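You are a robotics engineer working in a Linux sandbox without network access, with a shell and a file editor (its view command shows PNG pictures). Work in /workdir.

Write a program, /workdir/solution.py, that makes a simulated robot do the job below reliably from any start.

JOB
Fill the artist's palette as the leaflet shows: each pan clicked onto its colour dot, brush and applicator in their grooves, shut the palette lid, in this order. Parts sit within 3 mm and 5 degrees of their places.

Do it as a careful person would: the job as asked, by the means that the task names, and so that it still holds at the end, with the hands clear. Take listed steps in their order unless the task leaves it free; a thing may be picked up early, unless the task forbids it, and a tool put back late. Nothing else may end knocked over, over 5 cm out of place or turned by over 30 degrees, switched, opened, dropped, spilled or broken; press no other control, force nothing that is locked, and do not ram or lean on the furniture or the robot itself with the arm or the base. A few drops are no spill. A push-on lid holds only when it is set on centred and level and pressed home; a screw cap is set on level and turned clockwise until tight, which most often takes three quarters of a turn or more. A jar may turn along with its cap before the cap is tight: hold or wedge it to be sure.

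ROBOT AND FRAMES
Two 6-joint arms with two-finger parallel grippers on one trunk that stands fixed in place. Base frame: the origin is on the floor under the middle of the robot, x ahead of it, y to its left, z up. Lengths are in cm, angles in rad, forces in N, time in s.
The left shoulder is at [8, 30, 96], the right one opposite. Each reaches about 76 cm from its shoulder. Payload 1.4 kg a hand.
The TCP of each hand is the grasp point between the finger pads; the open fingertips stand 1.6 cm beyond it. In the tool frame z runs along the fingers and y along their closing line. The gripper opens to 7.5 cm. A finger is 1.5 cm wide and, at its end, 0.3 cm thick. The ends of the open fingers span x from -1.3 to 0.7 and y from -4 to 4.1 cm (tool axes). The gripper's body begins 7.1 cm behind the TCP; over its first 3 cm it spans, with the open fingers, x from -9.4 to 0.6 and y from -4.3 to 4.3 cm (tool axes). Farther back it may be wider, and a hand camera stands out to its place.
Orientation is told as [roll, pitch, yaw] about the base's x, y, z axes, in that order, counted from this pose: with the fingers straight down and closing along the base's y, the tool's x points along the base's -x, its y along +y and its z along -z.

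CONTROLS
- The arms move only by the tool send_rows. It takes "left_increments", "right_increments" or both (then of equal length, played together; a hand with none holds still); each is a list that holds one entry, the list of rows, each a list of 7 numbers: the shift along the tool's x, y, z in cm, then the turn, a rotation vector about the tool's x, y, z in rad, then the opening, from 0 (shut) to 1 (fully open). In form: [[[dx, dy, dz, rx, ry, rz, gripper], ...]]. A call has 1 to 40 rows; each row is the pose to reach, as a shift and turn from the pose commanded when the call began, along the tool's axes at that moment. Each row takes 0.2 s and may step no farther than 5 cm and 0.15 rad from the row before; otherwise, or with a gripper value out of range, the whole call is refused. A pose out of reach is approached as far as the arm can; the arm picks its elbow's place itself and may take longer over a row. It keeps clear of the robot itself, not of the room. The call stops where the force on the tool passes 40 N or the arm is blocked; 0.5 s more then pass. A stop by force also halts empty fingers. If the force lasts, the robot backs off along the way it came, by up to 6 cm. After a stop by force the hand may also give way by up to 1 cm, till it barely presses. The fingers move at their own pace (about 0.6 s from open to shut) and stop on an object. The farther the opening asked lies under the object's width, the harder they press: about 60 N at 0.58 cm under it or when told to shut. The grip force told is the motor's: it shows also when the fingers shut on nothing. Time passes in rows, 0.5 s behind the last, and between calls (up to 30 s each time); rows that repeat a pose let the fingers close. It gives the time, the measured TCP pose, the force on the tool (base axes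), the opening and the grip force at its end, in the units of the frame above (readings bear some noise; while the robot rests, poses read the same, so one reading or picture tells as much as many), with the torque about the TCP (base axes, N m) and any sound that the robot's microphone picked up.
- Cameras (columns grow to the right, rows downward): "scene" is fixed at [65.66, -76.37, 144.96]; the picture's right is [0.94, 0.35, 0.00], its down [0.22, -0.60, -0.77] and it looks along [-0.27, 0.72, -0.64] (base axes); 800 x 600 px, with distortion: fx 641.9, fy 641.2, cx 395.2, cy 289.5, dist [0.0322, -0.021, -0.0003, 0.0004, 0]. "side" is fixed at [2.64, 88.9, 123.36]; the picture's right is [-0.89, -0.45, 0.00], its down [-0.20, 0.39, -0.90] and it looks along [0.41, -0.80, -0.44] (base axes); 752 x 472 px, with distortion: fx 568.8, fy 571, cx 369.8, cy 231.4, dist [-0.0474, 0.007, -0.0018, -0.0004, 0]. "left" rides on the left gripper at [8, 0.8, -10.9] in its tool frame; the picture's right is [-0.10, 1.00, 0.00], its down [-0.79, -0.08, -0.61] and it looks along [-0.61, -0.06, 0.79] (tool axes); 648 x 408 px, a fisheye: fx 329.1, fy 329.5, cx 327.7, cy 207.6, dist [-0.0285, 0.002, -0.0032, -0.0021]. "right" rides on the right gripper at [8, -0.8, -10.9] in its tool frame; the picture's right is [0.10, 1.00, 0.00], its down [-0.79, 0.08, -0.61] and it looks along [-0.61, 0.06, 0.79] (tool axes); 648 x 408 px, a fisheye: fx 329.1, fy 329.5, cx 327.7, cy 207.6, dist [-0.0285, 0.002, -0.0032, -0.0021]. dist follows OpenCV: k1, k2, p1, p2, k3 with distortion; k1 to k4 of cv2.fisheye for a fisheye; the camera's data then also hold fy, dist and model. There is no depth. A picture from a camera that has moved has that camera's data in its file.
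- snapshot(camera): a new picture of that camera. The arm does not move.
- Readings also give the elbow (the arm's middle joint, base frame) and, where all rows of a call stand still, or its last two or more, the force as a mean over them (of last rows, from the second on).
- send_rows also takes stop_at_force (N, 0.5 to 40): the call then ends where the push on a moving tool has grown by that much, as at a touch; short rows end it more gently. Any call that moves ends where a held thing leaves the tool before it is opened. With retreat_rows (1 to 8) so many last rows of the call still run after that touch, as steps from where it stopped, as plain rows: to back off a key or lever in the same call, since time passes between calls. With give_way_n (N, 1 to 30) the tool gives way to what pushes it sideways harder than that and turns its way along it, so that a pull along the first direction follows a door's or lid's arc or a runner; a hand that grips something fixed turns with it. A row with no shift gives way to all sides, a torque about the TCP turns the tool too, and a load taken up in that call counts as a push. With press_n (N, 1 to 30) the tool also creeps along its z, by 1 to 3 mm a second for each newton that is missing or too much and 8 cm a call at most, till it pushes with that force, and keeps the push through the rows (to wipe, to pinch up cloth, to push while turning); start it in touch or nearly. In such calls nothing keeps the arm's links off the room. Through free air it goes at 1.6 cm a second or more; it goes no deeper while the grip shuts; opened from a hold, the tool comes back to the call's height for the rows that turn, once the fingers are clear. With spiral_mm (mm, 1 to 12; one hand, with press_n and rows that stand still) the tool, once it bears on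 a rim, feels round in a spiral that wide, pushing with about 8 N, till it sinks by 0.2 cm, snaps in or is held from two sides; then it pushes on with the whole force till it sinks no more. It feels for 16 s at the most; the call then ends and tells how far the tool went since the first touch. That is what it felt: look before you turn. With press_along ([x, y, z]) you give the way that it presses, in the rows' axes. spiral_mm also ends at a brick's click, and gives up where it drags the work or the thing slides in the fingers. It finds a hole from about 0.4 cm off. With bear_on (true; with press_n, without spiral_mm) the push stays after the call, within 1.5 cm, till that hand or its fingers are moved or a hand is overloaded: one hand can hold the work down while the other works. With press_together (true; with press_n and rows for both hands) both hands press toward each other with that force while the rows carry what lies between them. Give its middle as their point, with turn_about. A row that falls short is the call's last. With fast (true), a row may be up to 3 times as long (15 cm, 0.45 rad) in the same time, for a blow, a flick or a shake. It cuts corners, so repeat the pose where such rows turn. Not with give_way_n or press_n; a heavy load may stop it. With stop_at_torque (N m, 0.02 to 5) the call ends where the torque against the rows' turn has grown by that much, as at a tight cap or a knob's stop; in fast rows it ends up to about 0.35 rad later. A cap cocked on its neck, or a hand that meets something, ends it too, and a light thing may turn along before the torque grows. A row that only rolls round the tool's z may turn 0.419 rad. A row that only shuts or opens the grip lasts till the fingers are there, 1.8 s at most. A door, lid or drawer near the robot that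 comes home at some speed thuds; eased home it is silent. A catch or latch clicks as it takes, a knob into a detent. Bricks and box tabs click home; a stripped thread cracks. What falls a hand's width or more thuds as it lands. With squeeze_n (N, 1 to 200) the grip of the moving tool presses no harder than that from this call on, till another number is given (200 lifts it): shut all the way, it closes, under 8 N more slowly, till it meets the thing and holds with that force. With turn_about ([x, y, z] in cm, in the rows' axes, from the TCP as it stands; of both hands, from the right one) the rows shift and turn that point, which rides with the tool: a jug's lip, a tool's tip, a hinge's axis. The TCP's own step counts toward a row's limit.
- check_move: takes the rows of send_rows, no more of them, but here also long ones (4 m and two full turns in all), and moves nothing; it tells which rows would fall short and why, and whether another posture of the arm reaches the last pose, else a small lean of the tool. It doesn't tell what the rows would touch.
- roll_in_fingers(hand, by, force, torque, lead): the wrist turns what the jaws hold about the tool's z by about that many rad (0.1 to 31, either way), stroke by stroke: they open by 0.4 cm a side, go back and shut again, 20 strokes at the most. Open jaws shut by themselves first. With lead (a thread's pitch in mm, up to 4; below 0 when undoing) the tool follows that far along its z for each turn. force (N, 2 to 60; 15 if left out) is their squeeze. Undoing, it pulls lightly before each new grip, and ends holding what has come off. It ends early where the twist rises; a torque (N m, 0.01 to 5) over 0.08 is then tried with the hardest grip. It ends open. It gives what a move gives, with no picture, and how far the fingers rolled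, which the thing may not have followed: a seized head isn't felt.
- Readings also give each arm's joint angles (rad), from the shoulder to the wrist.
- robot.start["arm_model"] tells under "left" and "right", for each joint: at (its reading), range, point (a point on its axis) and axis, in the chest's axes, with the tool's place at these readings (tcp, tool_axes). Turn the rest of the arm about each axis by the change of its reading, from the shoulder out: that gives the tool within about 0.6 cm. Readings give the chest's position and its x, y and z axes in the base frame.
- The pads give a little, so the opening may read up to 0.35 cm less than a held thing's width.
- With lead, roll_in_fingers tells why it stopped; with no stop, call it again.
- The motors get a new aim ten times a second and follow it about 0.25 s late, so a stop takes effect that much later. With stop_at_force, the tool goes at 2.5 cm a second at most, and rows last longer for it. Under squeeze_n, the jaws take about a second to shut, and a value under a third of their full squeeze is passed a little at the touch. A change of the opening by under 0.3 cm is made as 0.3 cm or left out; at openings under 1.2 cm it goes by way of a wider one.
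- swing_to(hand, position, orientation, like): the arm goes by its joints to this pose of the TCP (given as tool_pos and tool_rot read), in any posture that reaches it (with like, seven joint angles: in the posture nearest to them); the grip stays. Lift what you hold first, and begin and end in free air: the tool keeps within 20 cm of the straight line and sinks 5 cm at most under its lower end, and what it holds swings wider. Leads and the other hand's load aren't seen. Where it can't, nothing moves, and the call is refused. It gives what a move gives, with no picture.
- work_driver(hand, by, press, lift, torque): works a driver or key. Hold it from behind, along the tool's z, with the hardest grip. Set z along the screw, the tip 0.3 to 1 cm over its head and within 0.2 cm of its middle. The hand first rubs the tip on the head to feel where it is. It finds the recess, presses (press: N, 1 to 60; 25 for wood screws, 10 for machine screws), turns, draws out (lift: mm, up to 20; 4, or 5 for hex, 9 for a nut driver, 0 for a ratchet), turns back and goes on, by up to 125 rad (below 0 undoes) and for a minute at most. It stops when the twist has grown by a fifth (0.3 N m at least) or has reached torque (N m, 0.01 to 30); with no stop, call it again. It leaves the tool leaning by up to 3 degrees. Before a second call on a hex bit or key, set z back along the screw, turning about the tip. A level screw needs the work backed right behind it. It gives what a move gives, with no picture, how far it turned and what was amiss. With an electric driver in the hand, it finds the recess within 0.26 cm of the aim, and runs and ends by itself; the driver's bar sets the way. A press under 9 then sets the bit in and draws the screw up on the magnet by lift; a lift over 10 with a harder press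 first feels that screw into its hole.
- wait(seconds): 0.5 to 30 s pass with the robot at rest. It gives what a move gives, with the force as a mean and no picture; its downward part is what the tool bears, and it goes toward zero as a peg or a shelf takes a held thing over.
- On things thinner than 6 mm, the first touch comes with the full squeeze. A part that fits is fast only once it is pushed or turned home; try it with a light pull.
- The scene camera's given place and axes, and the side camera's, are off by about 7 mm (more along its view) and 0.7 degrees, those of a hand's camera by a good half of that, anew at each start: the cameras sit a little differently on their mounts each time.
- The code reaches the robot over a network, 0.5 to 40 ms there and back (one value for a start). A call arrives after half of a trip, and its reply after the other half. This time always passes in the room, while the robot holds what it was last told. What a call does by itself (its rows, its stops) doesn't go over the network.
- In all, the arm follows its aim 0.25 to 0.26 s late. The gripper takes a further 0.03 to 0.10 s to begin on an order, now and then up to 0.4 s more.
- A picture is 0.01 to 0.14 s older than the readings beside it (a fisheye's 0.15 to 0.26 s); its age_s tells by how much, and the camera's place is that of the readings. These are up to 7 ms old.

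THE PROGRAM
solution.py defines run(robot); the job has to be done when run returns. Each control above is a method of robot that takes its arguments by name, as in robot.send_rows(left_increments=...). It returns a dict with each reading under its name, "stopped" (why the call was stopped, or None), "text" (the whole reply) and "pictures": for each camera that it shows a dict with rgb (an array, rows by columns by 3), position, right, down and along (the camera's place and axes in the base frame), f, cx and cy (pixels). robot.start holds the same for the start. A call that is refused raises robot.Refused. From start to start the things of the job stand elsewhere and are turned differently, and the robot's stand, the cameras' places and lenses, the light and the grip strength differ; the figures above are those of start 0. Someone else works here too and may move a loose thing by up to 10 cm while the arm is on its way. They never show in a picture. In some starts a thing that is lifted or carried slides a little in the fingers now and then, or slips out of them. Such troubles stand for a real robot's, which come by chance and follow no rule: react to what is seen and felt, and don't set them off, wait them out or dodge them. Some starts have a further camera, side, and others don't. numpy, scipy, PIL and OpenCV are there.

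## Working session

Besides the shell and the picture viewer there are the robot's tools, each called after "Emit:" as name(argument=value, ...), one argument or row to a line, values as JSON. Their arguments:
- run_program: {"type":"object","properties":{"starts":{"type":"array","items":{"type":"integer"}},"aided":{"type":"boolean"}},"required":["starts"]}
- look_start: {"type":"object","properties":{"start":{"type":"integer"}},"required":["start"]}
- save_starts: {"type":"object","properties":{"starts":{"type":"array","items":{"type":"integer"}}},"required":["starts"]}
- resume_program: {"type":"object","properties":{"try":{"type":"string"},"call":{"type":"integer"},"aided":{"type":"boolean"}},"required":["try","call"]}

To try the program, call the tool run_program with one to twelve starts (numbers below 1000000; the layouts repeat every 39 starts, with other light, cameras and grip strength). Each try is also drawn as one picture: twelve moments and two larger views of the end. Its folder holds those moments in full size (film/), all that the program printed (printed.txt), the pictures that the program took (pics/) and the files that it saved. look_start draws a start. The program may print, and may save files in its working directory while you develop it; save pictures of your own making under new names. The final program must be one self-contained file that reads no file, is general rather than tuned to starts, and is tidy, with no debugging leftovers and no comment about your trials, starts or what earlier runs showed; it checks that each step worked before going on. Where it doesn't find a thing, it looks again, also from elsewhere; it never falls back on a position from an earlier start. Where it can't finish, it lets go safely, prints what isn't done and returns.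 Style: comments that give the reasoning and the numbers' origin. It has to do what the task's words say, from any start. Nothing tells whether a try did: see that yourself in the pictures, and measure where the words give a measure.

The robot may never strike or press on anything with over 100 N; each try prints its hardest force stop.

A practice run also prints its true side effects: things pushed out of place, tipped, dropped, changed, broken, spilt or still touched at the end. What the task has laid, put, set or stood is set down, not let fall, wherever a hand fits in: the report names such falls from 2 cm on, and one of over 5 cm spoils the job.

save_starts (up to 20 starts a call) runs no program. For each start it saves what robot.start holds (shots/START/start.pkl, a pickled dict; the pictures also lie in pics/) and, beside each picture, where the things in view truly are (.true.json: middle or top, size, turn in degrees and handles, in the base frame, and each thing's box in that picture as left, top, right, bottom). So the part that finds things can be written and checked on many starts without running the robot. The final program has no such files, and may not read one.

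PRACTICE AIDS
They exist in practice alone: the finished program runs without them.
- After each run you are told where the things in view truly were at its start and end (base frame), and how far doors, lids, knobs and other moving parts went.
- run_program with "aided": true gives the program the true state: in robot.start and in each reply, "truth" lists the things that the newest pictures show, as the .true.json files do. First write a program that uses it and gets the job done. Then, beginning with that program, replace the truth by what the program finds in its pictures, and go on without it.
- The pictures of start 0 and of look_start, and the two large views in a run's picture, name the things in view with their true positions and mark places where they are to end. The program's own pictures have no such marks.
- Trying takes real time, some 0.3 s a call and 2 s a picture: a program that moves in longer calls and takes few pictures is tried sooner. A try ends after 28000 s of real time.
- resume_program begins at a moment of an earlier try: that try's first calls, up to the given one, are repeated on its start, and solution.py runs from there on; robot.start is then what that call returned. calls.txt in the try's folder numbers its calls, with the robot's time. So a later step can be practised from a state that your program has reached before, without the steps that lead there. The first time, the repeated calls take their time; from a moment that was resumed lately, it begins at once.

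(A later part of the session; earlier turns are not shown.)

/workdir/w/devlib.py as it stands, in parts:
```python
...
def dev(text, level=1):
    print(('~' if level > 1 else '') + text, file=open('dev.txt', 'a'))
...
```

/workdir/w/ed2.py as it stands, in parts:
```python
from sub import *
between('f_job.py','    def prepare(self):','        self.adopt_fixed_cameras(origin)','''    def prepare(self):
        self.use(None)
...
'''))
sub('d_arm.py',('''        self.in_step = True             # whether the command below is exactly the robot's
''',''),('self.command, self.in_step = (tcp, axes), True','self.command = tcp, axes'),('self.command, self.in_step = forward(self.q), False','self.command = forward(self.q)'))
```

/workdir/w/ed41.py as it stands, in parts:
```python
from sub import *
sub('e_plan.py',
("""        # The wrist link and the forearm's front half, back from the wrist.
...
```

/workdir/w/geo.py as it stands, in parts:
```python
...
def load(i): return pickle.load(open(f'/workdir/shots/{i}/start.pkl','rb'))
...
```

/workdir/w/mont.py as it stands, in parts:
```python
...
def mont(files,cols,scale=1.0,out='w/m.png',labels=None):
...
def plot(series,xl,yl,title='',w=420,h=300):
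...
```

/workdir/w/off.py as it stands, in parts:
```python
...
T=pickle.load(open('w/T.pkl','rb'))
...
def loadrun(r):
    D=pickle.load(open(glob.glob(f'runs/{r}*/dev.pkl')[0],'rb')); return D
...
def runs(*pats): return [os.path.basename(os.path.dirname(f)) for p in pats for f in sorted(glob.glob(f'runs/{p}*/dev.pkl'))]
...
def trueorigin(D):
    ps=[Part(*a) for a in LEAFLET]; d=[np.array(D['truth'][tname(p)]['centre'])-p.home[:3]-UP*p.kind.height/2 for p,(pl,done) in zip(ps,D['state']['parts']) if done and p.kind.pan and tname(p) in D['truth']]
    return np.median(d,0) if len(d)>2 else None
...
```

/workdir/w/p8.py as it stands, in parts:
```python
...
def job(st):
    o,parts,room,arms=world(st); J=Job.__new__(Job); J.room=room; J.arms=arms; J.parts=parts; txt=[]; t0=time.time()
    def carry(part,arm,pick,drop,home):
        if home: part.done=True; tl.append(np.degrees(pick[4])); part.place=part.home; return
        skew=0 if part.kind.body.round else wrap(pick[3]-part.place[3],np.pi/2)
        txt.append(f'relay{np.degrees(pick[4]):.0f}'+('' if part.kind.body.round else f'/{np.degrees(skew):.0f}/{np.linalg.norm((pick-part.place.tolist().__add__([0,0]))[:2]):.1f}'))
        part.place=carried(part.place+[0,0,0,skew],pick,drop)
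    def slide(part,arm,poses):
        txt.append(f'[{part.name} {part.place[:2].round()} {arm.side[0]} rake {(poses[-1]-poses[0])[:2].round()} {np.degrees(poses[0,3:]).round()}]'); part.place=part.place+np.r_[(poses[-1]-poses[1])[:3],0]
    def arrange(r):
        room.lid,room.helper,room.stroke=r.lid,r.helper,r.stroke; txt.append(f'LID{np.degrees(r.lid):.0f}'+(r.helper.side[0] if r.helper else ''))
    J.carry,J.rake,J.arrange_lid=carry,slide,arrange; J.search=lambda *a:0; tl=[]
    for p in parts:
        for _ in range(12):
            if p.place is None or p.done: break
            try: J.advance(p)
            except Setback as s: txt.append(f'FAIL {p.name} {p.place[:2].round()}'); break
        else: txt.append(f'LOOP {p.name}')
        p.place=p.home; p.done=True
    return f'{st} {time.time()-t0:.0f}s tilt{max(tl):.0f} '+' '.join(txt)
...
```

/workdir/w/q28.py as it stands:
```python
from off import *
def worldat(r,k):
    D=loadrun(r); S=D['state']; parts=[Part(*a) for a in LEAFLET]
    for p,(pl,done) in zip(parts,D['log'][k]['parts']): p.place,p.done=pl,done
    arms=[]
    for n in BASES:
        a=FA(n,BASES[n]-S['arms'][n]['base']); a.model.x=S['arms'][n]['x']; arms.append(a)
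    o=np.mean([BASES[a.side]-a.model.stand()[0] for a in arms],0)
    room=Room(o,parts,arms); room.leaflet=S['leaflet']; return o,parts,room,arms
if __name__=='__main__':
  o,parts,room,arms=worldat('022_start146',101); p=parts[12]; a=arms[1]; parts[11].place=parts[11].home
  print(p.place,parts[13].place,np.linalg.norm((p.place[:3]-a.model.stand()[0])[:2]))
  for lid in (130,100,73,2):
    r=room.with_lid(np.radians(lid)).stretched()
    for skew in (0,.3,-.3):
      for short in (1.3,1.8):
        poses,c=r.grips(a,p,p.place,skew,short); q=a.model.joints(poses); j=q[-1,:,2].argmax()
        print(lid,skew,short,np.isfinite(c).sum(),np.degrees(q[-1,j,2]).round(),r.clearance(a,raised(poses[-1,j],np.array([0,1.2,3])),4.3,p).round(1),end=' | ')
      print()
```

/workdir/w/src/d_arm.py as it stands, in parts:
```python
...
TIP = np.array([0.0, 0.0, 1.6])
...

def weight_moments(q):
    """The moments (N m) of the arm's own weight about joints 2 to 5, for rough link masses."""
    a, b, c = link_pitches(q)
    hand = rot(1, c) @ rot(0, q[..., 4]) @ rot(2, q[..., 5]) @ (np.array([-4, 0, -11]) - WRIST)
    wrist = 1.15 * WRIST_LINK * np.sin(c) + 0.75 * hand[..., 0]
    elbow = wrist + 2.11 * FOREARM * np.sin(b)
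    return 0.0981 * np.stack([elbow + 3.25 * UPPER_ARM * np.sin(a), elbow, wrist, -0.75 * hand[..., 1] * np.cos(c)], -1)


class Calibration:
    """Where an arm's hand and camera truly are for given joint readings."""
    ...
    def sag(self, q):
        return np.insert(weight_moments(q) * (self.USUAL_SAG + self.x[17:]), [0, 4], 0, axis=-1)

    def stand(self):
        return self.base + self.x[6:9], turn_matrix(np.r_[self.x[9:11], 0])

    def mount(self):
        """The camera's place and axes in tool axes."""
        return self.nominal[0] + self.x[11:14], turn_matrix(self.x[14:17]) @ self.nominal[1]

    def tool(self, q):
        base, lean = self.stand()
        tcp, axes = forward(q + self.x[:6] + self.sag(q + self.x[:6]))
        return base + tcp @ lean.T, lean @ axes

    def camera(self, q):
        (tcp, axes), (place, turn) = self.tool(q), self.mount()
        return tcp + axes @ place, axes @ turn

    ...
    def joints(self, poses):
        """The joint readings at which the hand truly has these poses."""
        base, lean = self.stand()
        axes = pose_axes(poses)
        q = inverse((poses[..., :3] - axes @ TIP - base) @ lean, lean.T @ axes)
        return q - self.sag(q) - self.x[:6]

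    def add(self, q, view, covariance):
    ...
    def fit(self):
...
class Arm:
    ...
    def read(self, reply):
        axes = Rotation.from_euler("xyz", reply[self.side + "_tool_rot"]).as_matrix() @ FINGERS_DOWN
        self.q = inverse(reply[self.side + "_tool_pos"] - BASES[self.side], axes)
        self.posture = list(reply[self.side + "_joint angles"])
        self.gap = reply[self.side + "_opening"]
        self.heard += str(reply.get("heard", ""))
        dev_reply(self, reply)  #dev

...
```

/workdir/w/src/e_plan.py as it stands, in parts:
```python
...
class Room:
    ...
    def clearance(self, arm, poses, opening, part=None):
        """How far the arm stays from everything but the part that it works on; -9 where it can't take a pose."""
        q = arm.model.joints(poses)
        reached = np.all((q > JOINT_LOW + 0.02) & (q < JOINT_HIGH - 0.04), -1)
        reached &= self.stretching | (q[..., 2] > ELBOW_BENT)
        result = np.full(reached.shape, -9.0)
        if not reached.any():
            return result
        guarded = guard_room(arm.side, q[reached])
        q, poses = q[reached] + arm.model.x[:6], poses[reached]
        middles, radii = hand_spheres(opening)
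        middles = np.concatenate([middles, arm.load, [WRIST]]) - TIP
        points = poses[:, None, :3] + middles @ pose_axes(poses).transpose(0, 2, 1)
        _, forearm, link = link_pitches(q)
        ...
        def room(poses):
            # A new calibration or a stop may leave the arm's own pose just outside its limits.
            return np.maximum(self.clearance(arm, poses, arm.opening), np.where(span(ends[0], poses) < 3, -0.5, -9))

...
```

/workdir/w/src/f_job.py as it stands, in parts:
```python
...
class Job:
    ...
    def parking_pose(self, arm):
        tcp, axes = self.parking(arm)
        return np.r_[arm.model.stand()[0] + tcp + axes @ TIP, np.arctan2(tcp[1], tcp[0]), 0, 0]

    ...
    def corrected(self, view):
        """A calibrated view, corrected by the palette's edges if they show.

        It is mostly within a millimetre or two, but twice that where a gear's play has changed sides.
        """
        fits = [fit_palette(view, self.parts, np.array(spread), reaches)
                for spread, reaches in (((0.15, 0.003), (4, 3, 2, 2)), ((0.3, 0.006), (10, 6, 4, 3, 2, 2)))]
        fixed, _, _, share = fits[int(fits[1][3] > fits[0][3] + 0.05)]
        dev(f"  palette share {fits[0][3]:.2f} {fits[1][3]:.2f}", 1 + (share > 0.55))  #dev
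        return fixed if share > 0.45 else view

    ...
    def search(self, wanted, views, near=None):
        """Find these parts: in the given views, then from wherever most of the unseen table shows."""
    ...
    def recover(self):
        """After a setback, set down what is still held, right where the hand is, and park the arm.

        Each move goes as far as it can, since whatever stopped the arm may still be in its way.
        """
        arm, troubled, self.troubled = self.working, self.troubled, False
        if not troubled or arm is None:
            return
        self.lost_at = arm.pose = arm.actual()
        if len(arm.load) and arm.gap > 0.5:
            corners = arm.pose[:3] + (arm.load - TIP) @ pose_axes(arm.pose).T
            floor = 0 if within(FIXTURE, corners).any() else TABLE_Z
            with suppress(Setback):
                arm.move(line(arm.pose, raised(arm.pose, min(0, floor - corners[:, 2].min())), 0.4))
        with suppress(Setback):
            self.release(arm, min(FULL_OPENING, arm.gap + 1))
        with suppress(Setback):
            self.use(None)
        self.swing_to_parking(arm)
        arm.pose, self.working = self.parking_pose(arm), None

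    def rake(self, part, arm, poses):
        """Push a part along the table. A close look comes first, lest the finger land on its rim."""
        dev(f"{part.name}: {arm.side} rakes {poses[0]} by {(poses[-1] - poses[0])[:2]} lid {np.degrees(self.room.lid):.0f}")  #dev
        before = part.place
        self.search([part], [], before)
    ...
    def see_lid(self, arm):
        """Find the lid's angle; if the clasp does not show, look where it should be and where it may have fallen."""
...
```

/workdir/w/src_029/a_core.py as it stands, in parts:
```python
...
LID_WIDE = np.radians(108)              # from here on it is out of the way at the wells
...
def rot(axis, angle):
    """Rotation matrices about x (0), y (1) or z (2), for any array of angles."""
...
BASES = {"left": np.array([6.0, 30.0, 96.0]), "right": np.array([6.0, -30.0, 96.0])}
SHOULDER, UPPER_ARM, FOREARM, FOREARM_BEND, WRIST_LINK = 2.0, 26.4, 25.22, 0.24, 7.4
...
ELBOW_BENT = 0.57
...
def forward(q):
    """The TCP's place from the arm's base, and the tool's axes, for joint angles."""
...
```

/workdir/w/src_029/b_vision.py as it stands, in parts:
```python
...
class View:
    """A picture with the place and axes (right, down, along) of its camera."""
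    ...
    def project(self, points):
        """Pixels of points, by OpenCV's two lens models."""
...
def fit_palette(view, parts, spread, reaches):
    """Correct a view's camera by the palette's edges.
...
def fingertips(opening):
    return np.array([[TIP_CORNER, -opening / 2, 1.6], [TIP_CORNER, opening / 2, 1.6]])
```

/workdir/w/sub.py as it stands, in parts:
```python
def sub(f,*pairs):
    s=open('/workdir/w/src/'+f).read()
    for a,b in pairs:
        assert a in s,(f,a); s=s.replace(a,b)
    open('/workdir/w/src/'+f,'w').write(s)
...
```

```bash
cd /workdir/w && cat > q46.py <<'E'
from q28 import *
from multiprocessing import Pool
def job(r):
    D=loadrun(r); lines=[l for l in open(f'runs/{r}/dev.txt') if 'held at' in l]; out=[]
    if len(lines)!=len(D['held']): return out
    for l,h in zip(lines,D['held']):
        L=D['log'][h['k']]; m=np.array(re.search(r'model \[([^]]*)\]',l).group(1).split(),float)
        if not m.any() or L['pose'][2]<0.75: continue
        R=rot(2,-L['q'][0]); out.append((r,L['side'],np.degrees(L['q'][2]),*(R@m),*(R@L['x'][6:9]),*np.degrees(L['x'][1:4]),np.degrees(L['pose'][4])))
    return out
rec=sum(Pool(2).map(job,runs('02[2-9]','03[0-6]')),[])
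pickle.dump(rec,open('w/rad.pkl','wb')); A=np.array([x[2:] for x in rec]); print(len(A))
ser=[(A[s,0],A[s,1]) for s in (A[:,4]>0.8,abs(A[:,4])<=0.8,A[:,4]<-.8)]
s=A[:,0]<60
mont([plot(ser,(25,120),(-1,1),'rad err vs elbow',700,450),plot([(A[s,4],A[s,1]),(A[~s,4],A[~s,1])],(-3,3),(-1,1),'vs base shift',700,450),plot([(A[:,9],A[:,4])],(-8,8),(-3,3),'base shift vs j4 off',700,450),plot([(A[:,10],A[:,1])],(-30,40),(-1,1),'vs tilt',700,450)],2)
E
python q46.py
```

```text
1779
```

View /workdir/w/m.png

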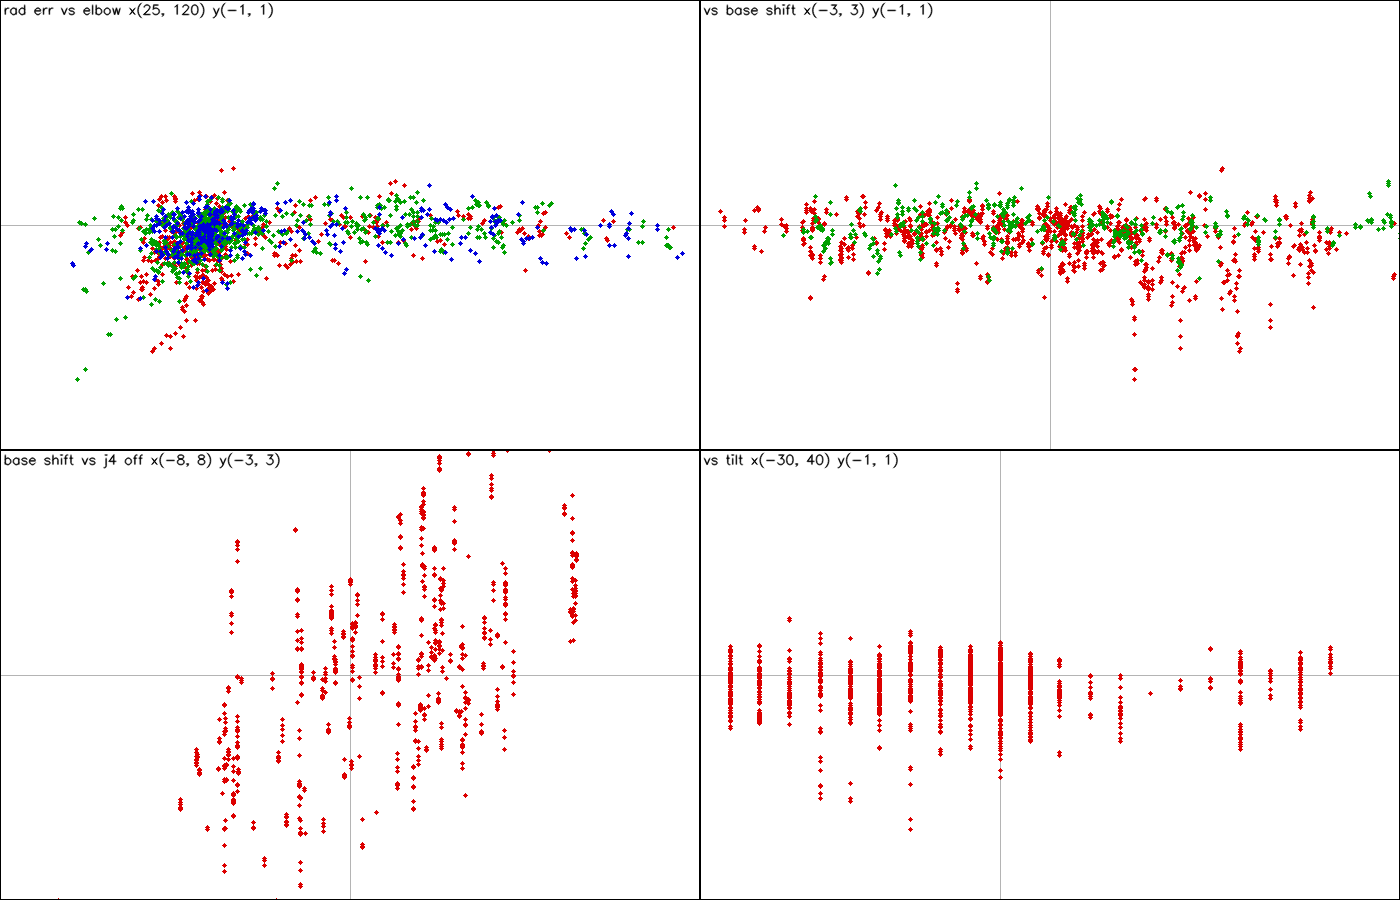

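```bash
cd /workdir/w && cat > q46.py <<'E'
from q28 import *
from multiprocessing import Pool
def job(r):
    D=loadrun(r); lines=[l for l in open(f'runs/{r}/dev.txt') if 'held at' in l]; out=[]
    o=trueorigin(D)
    if len(lines)!=len(D['held']) or o is None: return out
    for l,h in zip(lines,D['held']):
        L=D['log'][h['k']]; m=np.array(re.search(r'model \[([^]]*)\]',l).group(1).split(),float)
        if not m.any() or L['pose'][2]<0.75: continue
        b=L['base']+L['x'][6:9]+o-BASES[L['side']]
        R=rot(2,-L['q'][0]); out.append((r,L['side'],np.degrees(L['q'][2]),*(R@m),*(R@b),*np.degrees(L['x'][1:4]),np.degrees(L['pose'][4]),np.degrees(L['q'][1])))
    return out
rec=sum(Pool(2).map(job,runs('02[2-9]','03[0-6]')),[])
pickle.dump(rec,open('w/rad.pkl','wb')); A=np.array([x[2:] for x in rec]); print(len(A))
ser=[(A[s,0],A[s,1]) for s in (A[:,4]>0.8,abs(A[:,4])<=0.8,A[:,4]<-.8)]
s=A[:,0]<50; t=(A[:,0]<58)&~s; u=A[:,0]>58
# where the true wrist would be: distance from the shoulder, if the shift were made by the joints
bend=np.radians(A[:,0])-FOREARM_BEND; reach=np.sqrt(UPPER_ARM**2+FOREARM**2+2*UPPER_ARM*FOREARM*np.cos(bend)); el=np.radians(A[:,11])+bend/2
want=reach+A[:,4]*np.sin(el)+A[:,6]*np.cos(el)
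mont([plot(ser,(25,120),(-1,1),'rad err vs elbow',700,450),plot([(A[k,4],A[k,1]) for k in (s,t,u)],(-3,3),(-1,1),'vs base shift',700,450),plot([(A[:,9],A[:,4])],(-8,8),(-3,3),'base shift vs j4 off',700,450),plot([(want[k],A[k,1]) for k in (A[:,4]>0.8,abs(A[:,4])<=0.8,A[:,4]<-.8)],(44,54),(-1,1),'vs wanted reach',700,450)],2)
E
python q46.py
```

```text
1762
```

View /workdir/w/m.png

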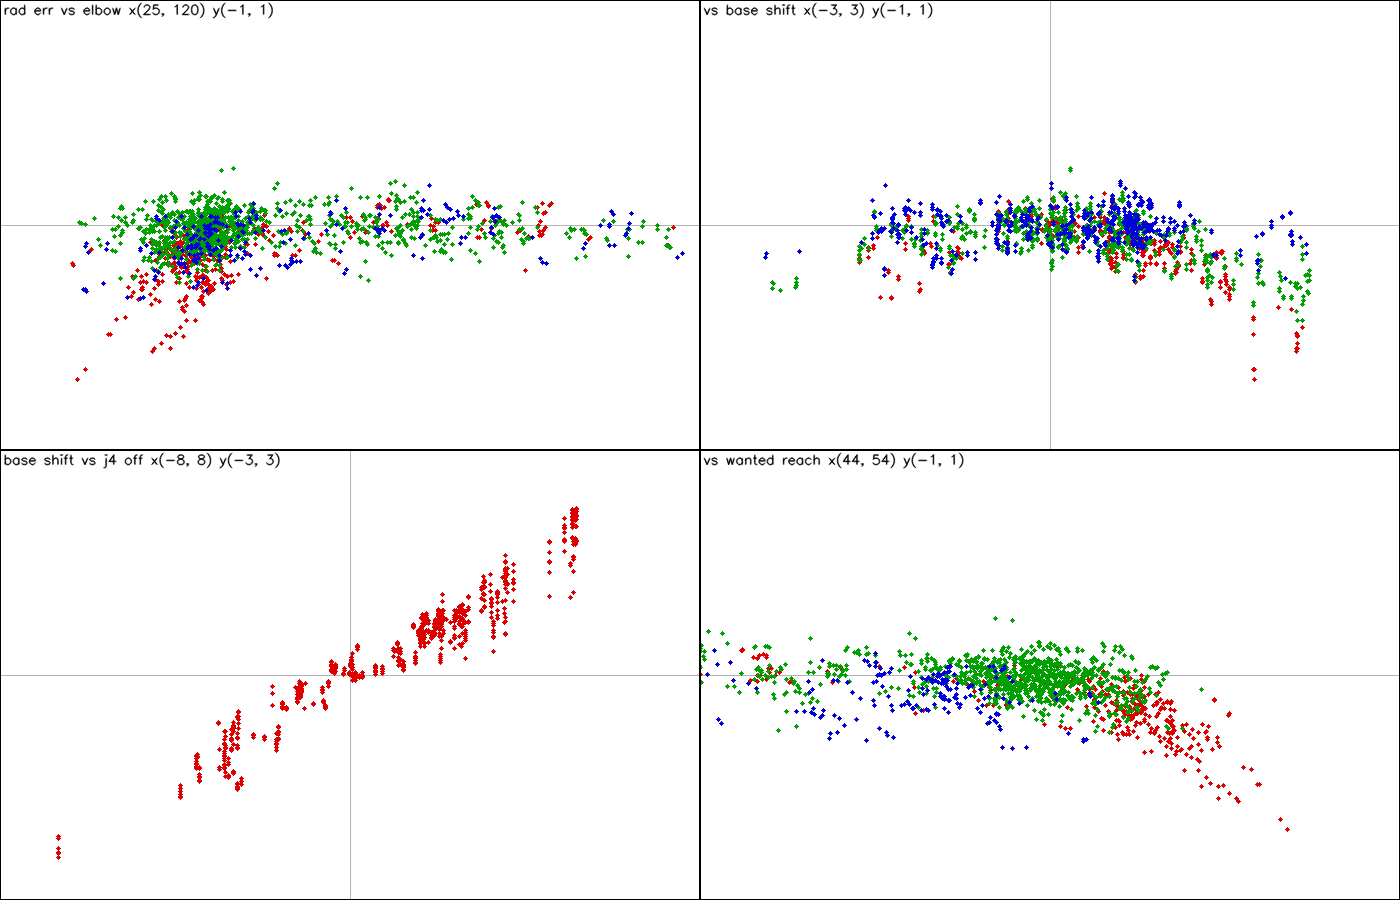

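```bash
cd /workdir/w && cat > q47.py <<'E'
from q28 import *
from multiprocessing import Pool
def job(r):
    D=loadrun(r); o=trueorigin(D); out=[]
    lines=[l for l in open(f'runs/{r}/dev.txt') if 'held at' in l]
    if o is None or len(lines)!=len(D['held']): return out
    txt=open(f'runs/{r}/dev.txt').read()
    for side in BASES:
        S=D['state']['arms'][side]; m=Calibration(side,BASES[side]-S['base']); m.x=S['x']; obs=[]
        for l,h in zip(lines,D['held']):
            L=D['log'][h['k']]; e=np.array(re.search(r'model \[([^]]*)\]',l).group(1).split(),float)
            if L['side']==side and e.any() and L['pose'][2]>0.75:
                t,ax=m.tool(L['q']); obs.append((0,L['q'],t+ax@TIP+e))
        for k,e in re.findall(r'picture (\d+) t=.*\n~? +spot moved \[[^]]*\] \[vs truth \[([^]]*)\] tilt 0',txt):
            L=D['log'][int(k)]; e=np.array(e.split(),float)
            if L['side']==side and np.linalg.norm(e)<2.5:
                t,ax=m.tool(L['q']); obs.append((1,L['q'],t+ax@TIP-(e+D['origin']-o)*[1,1,0]))
        out.append(dict(r=r,side=side,x=S['x'],base=S['base'],b=S['base']+S['x'][6:9]+o-BASES[side],o=o,fixes=S['fixes'],obs=obs))
    return out
rec=sum(Pool(2).map(job,runs('02[2-9]','03[0-6]')),[])
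pickle.dump(rec,open('w/arms.pkl','wb')); print(len(rec))
X=np.array([np.r_[a['x'][:6],a['x'][9:11],a['x'][17:],1] for a in rec]); B=np.array([a['b'] for a in rec])
for sd in ('left','right'):
  s=np.array([a['side']==sd for a in rec])
  C=np.linalg.lstsq(X[s][:,[0,1,2,3,4,5,12]],B[s],rcond=None)[0]; print(sd,C.T.round(1),(B[s]-X[s][:,[0,1,2,3,4,5,12]]@C).std(0),B[s].std(0))
print(np.degrees(X[:,:6]).std(0),np.degrees(X[:,:6]).mean(0))
E
python q47.py
```

```text
144
left [[  3.9  -1.4  21.   23.2  -1.3   0.    0.1]
 [-36.2  -3.   -0.8   0.2  16.2  -3.7   0. ]
 [  1.1   2.5   6.1  -4.   -0.2  -0.7  -0. ]] [0.109 0.061 0.075] [1.01  0.224 0.193]
right [[  6.9   1.8  16.5  23.7  -2.2  -1.    0.1]
 [-34.5  -3.2  -0.9   0.   15.   -3.9  -0. ]
 [  3.4  10.2   8.2  -3.4   0.4  -0.5  -0.1]] [0.103 0.067 0.081] [0.911 0.181 0.167]
[0.411 0.275 0.393 2.358 1.394 1.887] [-0.021  0.398 -0.125  0.527  0.176  0.067]
```

```bash
cd /workdir/w && cat > q48.py <<'E'
from q28 import *
from multiprocessing import Pool
rec=pickle.load(open('w/arms.pkl','rb'))
LL=UPPER_ARM+FOREARM
class C2(Calibration):
    lam=None
    def tool(s,q):
        t,ax=Calibration.tool(s,q)
        if s.lam is None: return t,ax
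        x=s.x; bx,by=23.5*x[3]+19*x[2]+0.1,-35*x[0]+15.5*x[4]-3.8*x[5]
        be=q[...,2]-FOREARM_BEND; el=q[...,1]+be/2
        way=np.stack([np.sin(el)*np.cos(q[...,0]),np.sin(el)*np.sin(q[...,0]),np.cos(el)],-1)
        br=way[...,0]*bx+way[...,1]*by; r=lambda b:LL*np.cos(b/2); d=-LL/2*np.sin(be/2)
        db=br*d/(d*d+s.lam**2)
        return t+way*(r(be+db)-r(be)-br)[...,None],ax
def job(arg):
    a,lam=arg; m=C2(a['side'],BASES[a['side']]-a['base']); m.lam=lam; m.x=a['x'].copy(); m.fixes=a['fixes']
    # keep the fingertips' evidence as the old fit had it
    pic=dict(model='fisheye',dist=[-0.0285,0.002,-0.0032,-0.0021],f=329.1,fy=329.5,cx=327.7,cy=207.6,rgb=np.zeros((4,4,3)))
    m.tips=pic,View(pic,*m.mount()).project(fingertips(7.5))
    m.fit(); out=[]
    q,p,_,w=(np.array(v) for v in zip(*m.fixes)); res=np.linalg.norm(p-m.camera(q)[0],axis=1).mean()
    for ty,q,tip in a['obs']:
        t,ax=m.tool(q); R=rot(2,-q[0]); out.append((ty,np.degrees(q[2]),(R@a['b'])[0],*(R@(tip-t-ax@TIP)),res))
    return out
ims=[]
with Pool(2) as P:
  for lam in (None,0,2,4):
    A=np.array(sum(P.map(job,[(a,lam) for a in rec]),[])); big=abs(A[:,2])>.8; far=A[:,1]<48; vf=A[:,1]<38
    rms=lambda s:f'{np.sqrt((A[s,3]**2).mean()):.3f}({s.sum()})'
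    print(lam,'res',A[:,6].mean().round(4),*[f'| ty{ty} all {rms(A[:,0]==ty)} big {rms((A[:,0]==ty)&big)} bigfar {rms((A[:,0]==ty)&big&far)} vfar {rms((A[:,0]==ty)&vf)}' for ty in (0,1)],flush=True)
    ims.append(plot([(A[s,1],A[s,3]) for s in (A[:,2]>.8,~big,A[:,2]<-.8)],(18,70),(-1.5,1.5),f'lam {lam}',700,450))
mont(ims,2)
E
time python q48.py
```

```text
None res 0.0792 | ty0 all 0.120(1762) big 0.172(618) bigfar 0.286(83) vfar 0.313(17) | ty1 all 0.193(998) big 0.215(447) bigfar 0.347(99) vfar 0.483(38)
0 res 0.0753 | ty0 all 0.075(1762) big 0.077(618) bigfar 0.085(83) vfar 0.079(17) | ty1 all 0.189(998) big 0.202(447) bigfar 0.247(99) vfar 0.262(38)
2 res 0.076 | ty0 all 0.075(1762) big 0.081(618) bigfar 0.098(83) vfar 0.108(17) | ty1 all 0.188(998) big 0.198(447) bigfar 0.236(99) vfar 0.223(38)
4 res 0.0829 | ty0 all 0.100(1762) big 0.132(618) bigfar 0.179(83) vfar 0.196(17) | ty1 all 0.200(998) big 0.218(447) bigfar 0.284(99) vfar 0.282(38)
real	0m22.189s
user	0m39.266s
sys	0m0.279s
```

View /workdir/w/m.png

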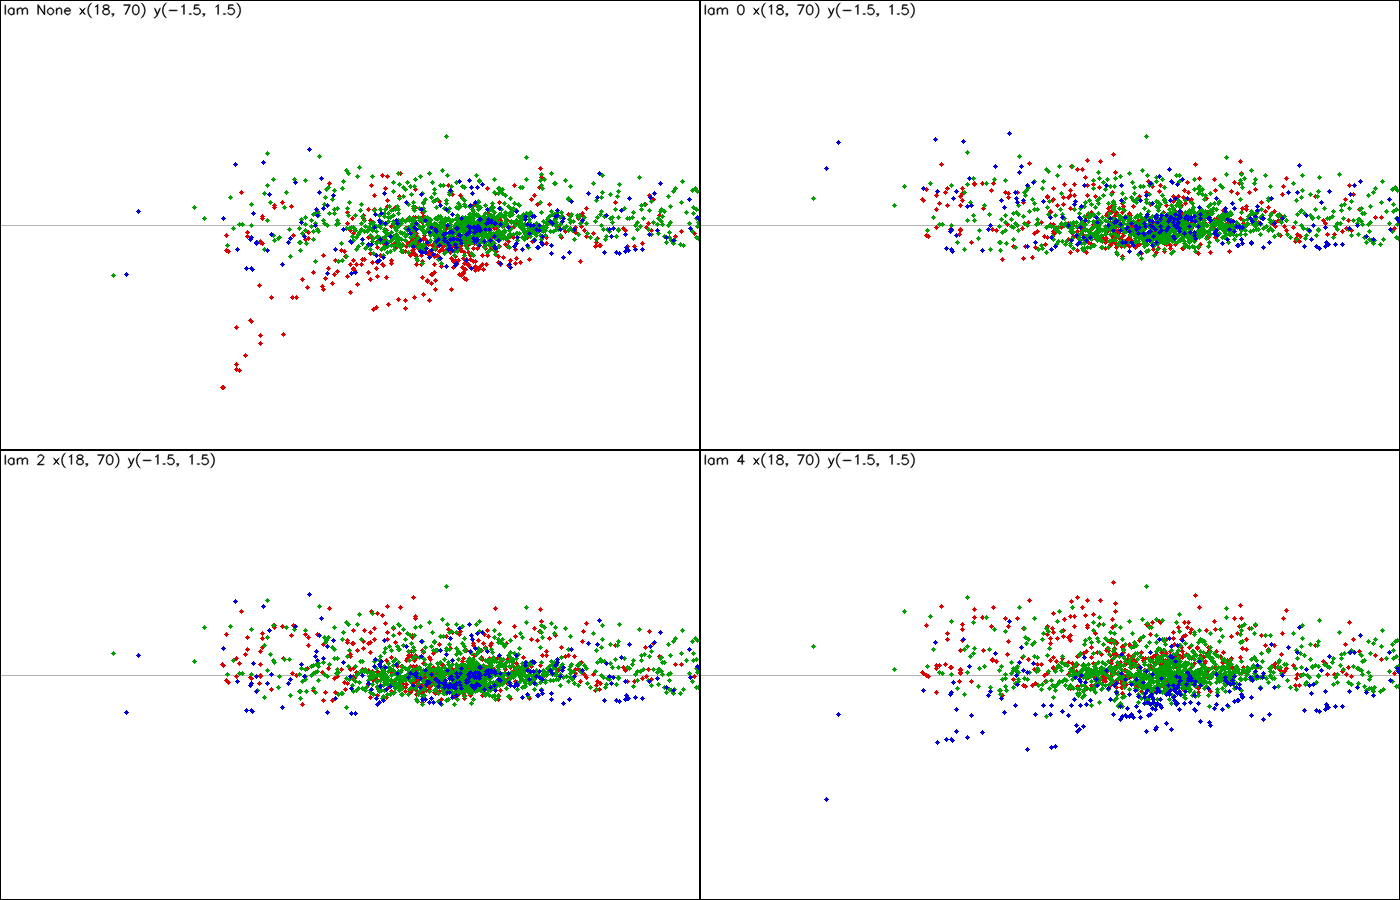

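```bash
cd /workdir/w && cp -r src src_036 && cat > ed42.py <<'E'
from sub import *
sub('d_arm.py',
("""    def tool(self, q):
        base, lean = self.stand()
        tcp, axes = forward(q + self.x[:6] + self.sag(q + self.x[:6]))
""","""    def flattest(self, q):
        \"\"\"The elbow's bend, as read, at which the arm truly reaches farthest.

        The hand's offset in pitch, at its lever of 23 cm, comes with a like shift of the base
        along x. In truth the elbow bears that shift, by an angle of flattest ** 2 / bend. The
        reach goes with the bend's square, so this angle's square adds to it, whatever its sign.
        \"\"\"
        shift = 23 * self.x[2:4].sum() * np.cos(q[..., 0])
        return np.sqrt(4 * np.abs(shift) / (UPPER_ARM + FOREARM))

    def tool(self, q):
        base, lean = self.stand()
        bend = np.maximum(q[..., 2] - FOREARM_BEND, 0.05)
        q = q + self.x[:6] + folded(np.hypot(bend, self.flattest(q) ** 2 / bend) - bend)
        tcp, axes = forward(q + self.sag(q))
"""),
("""        return q - self.sag(q) - self.x[:6]
""","""        q = q - self.sag(q) - self.x[:6]
        # The bend as in tool, solved for its reading; beyond reach that comes out under the flattest.
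        bend = np.maximum(q[..., 2] - FOREARM_BEND, 0)
        root = np.sqrt(np.maximum(bend ** 4 - 4 * self.flattest(q) ** 4, 0))
        return q + folded(np.sqrt((bend ** 2 + root) / 2) - bend)
"""),
("""def weight_moments(q):""",'''def folded(angle):
    """The change of the joints that bends the elbow and draws the hand straight toward the shoulder."""
    return np.multiply.outer(angle, [0, -0.49, 1, -0.51, 0, 0])


def weight_moments(q):'''))
sub('e_plan.py',
("""        reached &= self.stretching | (q[..., 2] > ELBOW_BENT)
""","""        reached &= (q[..., 2] > FOREARM_BEND + arm.model.flattest(q)) & (self.stretching | (q[..., 2] > ELBOW_BENT))
"""))
sub('f_job.py',
("""        It is mostly within a millimetre or two, but twice that where a gear's play has changed sides.
        \"\"\"
        fits = [fit_palette(view, self.parts, np.array(spread), reaches)
                for spread, reaches in (((0.15, 0.003), (4, 3, 2, 2)), ((0.3, 0.006), (10, 6, 4, 3, 2, 2)))]
""","""        It is mostly within a millimetre or two, but several times that where a gear's play has changed sides.
        \"\"\"
        fits = [fit_palette(view, self.parts, np.array(spread), reaches)
                for spread, reaches in (((0.15, 0.003), (4, 3, 2, 2)), ((0.3, 0.006), (16, 10, 6, 4, 3, 2, 2)))]
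"""),
("""        arm.pose, self.working = self.parking_pose(arm), None

""","""        arm.pose, self.working = self.parking_pose(arm), None
        if self.room.lid < LID_WIDE and not self.room.helper:   # off its stop, the lid gives way to any touch
            with suppress(Setback):
                self.see_lid(arm)

"""))
E
python ed42.py; cat > q49.py <<'E'
from q28 import *
from multiprocessing import Pool
rec=pickle.load(open('w/arms.pkl','rb'))
def job(a):
    m=Calibration(a['side'],BASES[a['side']]-a['base']); m.x=a['x'].copy(); m.fixes=a['fixes']
    pic=dict(model='fisheye',dist=[-0.0285,0.002,-0.0032,-0.0021],f=329.1,fy=329.5,cx=327.7,cy=207.6,rgb=np.zeros((4,4,3)))
    m.tips=pic,View(pic,*m.mount()).project(fingertips(7.5))
    m.fit(); out=[]
    for ty,q,tip in a['obs']:
        t,ax=m.tool(q); R=rot(2,-q[0]); 
        # round trip
        pose=np.r_[t+ax@TIP,q[0],0.3,0]; qq=m.joints(pose); t2,ax2=m.tool(qq); ok=qq[2]>FOREARM_BEND+m.flattest(qq)
        out.append((ty,np.degrees(q[2]),(R@a['b'])[0],*(R@(tip-t-ax@TIP)),np.linalg.norm(t2+ax2@TIP-pose[:3])*ok,(q[2]-FOREARM_BEND)/max(m.flattest(q),1e-3)))
    return out
A=np.array(sum(Pool(2).map(job,rec),[])); big=abs(A[:,2])>.8; far=A[:,1]<48; vf=A[:,1]<38
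rms=lambda s:f'{np.sqrt((A[s,3]**2).mean()):.3f}/{np.sqrt((A[s,5]**2).mean()):.3f}({s.sum()})'
print(*[f'| ty{ty} all {rms(A[:,0]==ty)} big {rms((A[:,0]==ty)&big)} bigfar {rms((A[:,0]==ty)&big&far)} vfar {rms((A[:,0]==ty)&vf)}' for ty in (0,1)],'round trip',A[:,6].max())
print(A[A[:,7]<1.1][:,[0,1,2,3,5,7]].round(2))
E
python q49.py
sed -i 's/^    o,parts,room,arms=world(st); J=/    o,parts,room,arms=world(st); bb=float(os.environ.get("B",0))\n    for a in arms: a.model.x[3]=bb\/23; a.model.x[6]=bb\n    J=/' p8.py; head -8 p8.py
```

```text
| ty0 all 0.077/0.053(1762) big 0.083/0.063(618) bigfar 0.098/0.049(83) vfar 0.092/0.031(17) | ty1 all 0.185/0.023(998) big 0.195/0.024(447) bigfar 0.227/0.024(99) vfar 0.241/0.027(38) round trip 0.014958083439347656
[[ 1.   35.58  2.16  0.04  0.02  0.97]
 [ 1.   37.36  2.14  0.06 -0.01  1.05]
 [ 1.   35.61  2.07 -0.05  0.03  0.99]
 [ 1.   37.34  2.06 -0.    0.01  1.07]
 [ 1.   37.37  2.05 -0.01 -0.    1.07]
 [ 1.   27.42 -1.36  0.37 -0.03  0.84]
 [ 1.   26.45  0.77  0.08  0.    0.93]
 [ 0.   35.57  1.75 -0.07  0.05  1.09]
 [ 1.   34.52  2.18 -0.05  0.04  0.94]
 [ 1.   34.63  2.19 -0.05  0.05  0.94]
 [ 1.   35.83  2.19 -0.06  0.03  1.  ]
 [ 1.   28.31 -1.24  0.56 -0.01  0.94]
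 [ 1.   36.2   2.22  0.02  0.03  1.01]]
from off import *
from multiprocessing import Pool
def job(st):
    o,parts,room,arms=world(st); bb=float(os.environ.get("B",0))
    for a in arms: a.model.x[3]=bb/23; a.model.x[6]=bb
    J=Job.__new__(Job); J.room=room; J.arms=arms; J.parts=parts; txt=[]; t0=time.time()
    def carry(part,arm,pick,drop,home):
        if home: part.done=True; tl.append(np.degrees(pick[4])); part.place=part.home; return
```

```bash
cd /workdir/w && (B=-1.5 timeout 1500 python p8.py > p8_m15.txt; B=1.5 timeout 1500 python p8.py > p8_p15.txt) ; cut -c1-250 p8_m15.txt | grep "rake\|FAIL\|LOOP"; echo;  cut -c1-250 p8_p15.txt | grep "rake\|FAIL\|LOOP"
```

```text
Still running in the background as job /tmp/bash_jobs.1000/275ee56f6980 (pid 12906).
```

```bash
cat /tmp/bash_jobs.1000/275ee56f6980/stdout /tmp/bash_jobs.1000/275ee56f6980/stderr; cd /workdir; head -c 300 solution.py; grep -n "flattest" w/src/*.py
```

```text
2 31s tilt33 LID85 [beige pan [ 14. -23.] r rake [ 0. -3.] [50. 59. 65.]] relay45 LID130 relay18 relay45 relay0 relay18 relay0 relay-3/0/0.9 relay24/0/0.3
6 33s tilt30 relay48 relay9 relay39 LID14r [black pan [11. -3.] l rake [1. 3.] [-8. 30. 92.]] relay36 LID130 relay33 relay9 relay15/0/0.3
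11 46s tilt27 relay48 relay27 relay39 relay18 LID14r [blue pan [16. -6.] l rake [-3.  4.] [ -5.  44. -58.]] relay42 LID130 relay45/17/1.6 relay18/0/0.3 relay21/0/0.3 relay-24/-17/0.3
18 65s tilt18 LID100 relay42 LID130 relay0 LID14l FAIL orange blusher [ 28. -26.] LID130 relay30/0/0.3
19 24s tilt36 relay0 relay9 [yellow pan [ 18. -30.] r rake [-3.  0.] [ 11.  49. 100.]] relay45 relay0 relay30 relay42/0/0.2 relay30/0/1.3 relay51/17/0.2
20 34s tilt33 relay-15 LID73 FAIL purple pan [ 22. -29.] LID130 relay36 relay9/0/0.2 relay21/0/1.3 relay-3/0/0.1
23 37s tilt9 relay45 relay6 relay36 LID73 [orange blusher [ 22. -22.] l rake [4. 1.] [-56.  47.  24.]] relay48/-17/1.1 LID130
24 19s tilt18 relay0 LID85 relay30 LID130 LID100 [purple pan [ 26. -24.] r rake [-2. -2.] [ 7. 63. 64.]] relay51 LID130
26 32s tilt36 relay6 relay45 FAIL purple pan [ 21. -23.] FAIL yellow pan [ 19. -14.] relay39 relay-3/0/0.1 relay33/0/0.3 relay21/0/0.3
27 25s tilt9 relay9 relay3 LID14r [purple pan [ 20. -16.] l rake [-4.  2.] [  7.  51. -65.]] [purple pan [ 17. -14.] l rake [-2.  2.] [-21.  30. 113.]] relay33 LID130 relay12/0/0.2 relay27/0/0.3 relay6/0/0.1
28 33s tilt36 relay12 relay9 relay9 LID73 relay48 LID130 relay9 relay-3/0/0.1 [orange blusher [ 18. -35.] r rake [-3. -1.] [ 19.  50. -85.]] relay51/0/0.2
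29 30s tilt36 relay0 relay0 relay0 relay0 FAIL pink blusher [ 21. -26.] relay51/-17/1.6 relay18/0/0.3
34 30s tilt18 relay0 relay36 LID85 LID73 [purple pan [ 20. -15.] l rake [-1. -3.] [-19.  29. -95.]] relay48 LID130

3 35s tilt12 [orange pan [-14.  -1.] r rake [-1. -3.] [113.  34.  43.]] relay27 relay-9 relay-3/-0/0.1 relay-12/0/0.2
11 33s tilt15 relay39 relay21 relay12 LID14r [blue pan [16. -6.] l rake [-2.  2.] [-21.  31. 107.]] relay36 LID130 relay45/17/1.6 relay15/-0/0.3 relay-9/-17/0.2
23 44s tilt3 relay39 relay-12 relay36 LID100 [orange blusher [ 22. -22.] r rake [-3. -0.] [ 46.  47. -56.]] relay48/0/0.2 LID130
26 37s tilt30 relay0 relay36 LID14l [purple pan [ 21. -23.] r rake [-4.  1.] [ 34.  60. -62.]] relay51 LID130 LID14l FAIL yellow pan [ 19. -14.] LID130 relay33 relay24/0/0.3 relay18/0/0.3
27 30s tilt24 relay3 relay0 LID73 [purple pan [ 20. -16.] l rake [-1. -3.] [ 24.  43. -48.]] relay51 LID130 relay9/0/0.2 relay3/-0/0.1
"""Fill the artist's palette as its leaflet shows, then shut the lid.

The wells leave 0.6 mm of room round a pan, while the fingertips lie up to 2 cm
from where the joints say. So each arm is first calibrated against the palette
with its own camera, and every part is then steered over its well in pw/src/d_arm.py:74:    def flattest(self, q):
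w/src/d_arm.py:78:        along x. In truth the elbow bears that shift, by an angle of flattest ** 2 / bend. The
w/src/d_arm.py:87:        q = q + self.x[:6] + folded(np.hypot(bend, self.flattest(q) ** 2 / bend) - bend)
w/src/d_arm.py:105:        # The bend as in tool, solved for its reading; beyond reach that comes out under the flattest.
w/src/d_arm.py:107:        root = np.sqrt(np.maximum(bend ** 4 - 4 * self.flattest(q) ** 4, 0))
w/src/e_plan.py:125:        reached &= (q[..., 2] > FOREARM_BEND + arm.model.flattest(q)) & (self.stretching | (q[..., 2] > ELBOW_BENT))
```

```bash
cd /workdir && wc -l w/src/*.py && ls w | head -150 && cat w/build.py && cat w/e0.py
```

```text
   256 w/src/a_core.py
   333 w/src/b_vision.py
   225 w/src/c_detect.py
   254 w/src/d_arm.py
   428 w/src/e_plan.py
   654 w/src/f_job.py
     9 w/src/z_run.py
  2159 total
BB.pkl
FX.pkl
O.pkl
R.npy
T.pkl
arms.pkl
ba.py
ba0.pkl
blush.pkl
build.py
c0.png
c1.png
calA.pkl
calA.py
calB.py
colst.py
dead.py
devlib.py
e0.py
e1.py
e2.py
e3.py
e4.py
e5.py
e6.py
e7.py
e8.py
e9.py
ed.py
ed1.py
ed2.py
ed20.py
ed21.py
ed22.py
ed3.py
ed30.py
ed31.py
ed32.py
ed4.py
ed40.py
ed41.py
ed42.py
ed5.py
ed6.py
ed7.py
ed8.py
far.py
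fing.py
first.pkl
fk0.py
geo.py
gr.py
kin0.py
lay.py
leaf.txt
lg.sh
lid2.py
lid3.py
lidm.py
m.png
m0.png
m1.png
mont.py
off.py
org.py
p1.py
p10.py
p11.py
p12.py
p13.py
p14.py
p15.py
p16.py
p17.py
p18.py
p19.py
p2.py
p3.py
p4.py
p5.py
p6.py
p7.py
p8.py
p8_all.txt
p8_m15.txt
p8_new.txt
p8_p15.txt
p9.py
pal.py
palpos.pkl
q1.py
q10.py
q11.py
q12.py
q13.py
q14.py
q15.py
q16.py
q17.py
q18.py
q19.py
q2.py
q20.py
q21.py
q22.py
q23.py
q24.py
q25.py
q26.py
q27.py
q28.py
q29.py
q3.py
q30.py
q31.py
q32.py
q33.py
q34.py
q35.py
q36.py
q37.py
q38.py
q39.py
q4.py
q40.py
q41.py
q42.py
q43.py
q44.py
q45.py
q46.py
q47.py
q48.py
q49.py
q5.py
q6.py
q7.py
q8.py
q9.py
r1.py
r2.py
r3.py
rad.pkl
rim.py
round.pkl
src
src_013
src_016
src_017
src_019
"""build.py dev [extra.py] | final"""
import sys,glob,re
src=''.join(open(f).read().rstrip('\n')+'\n\n\n' for f in sorted(glob.glob('/workdir/w/src/[a-z]_*.py'))).rstrip('\n')+'\n'
if sys.argv[1]=='dev':
    src+='\n\n'+open('/workdir/w/devlib.py').read()+''.join('\n'+open(f).read() for f in sys.argv[2:])+'\n_run = run\ndef run(robot):\n    try: _run(DevRobot(robot))\n    except Exception: dev(traceback.format_exc()); print(traceback.format_exc())\n    finally: dev_save(DEVJOB[0])\n'
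else:
    src=''.join(l for l in src.splitlines(True) if not l.rstrip().endswith('#dev'))
    assert 'dev' not in re.sub(r'deviation','',src)
compile(src,'solution.py','exec'); open('/workdir/solution.py','w').write(src); print(len(src.splitlines()),'lines')
DEV['shots']=False
```

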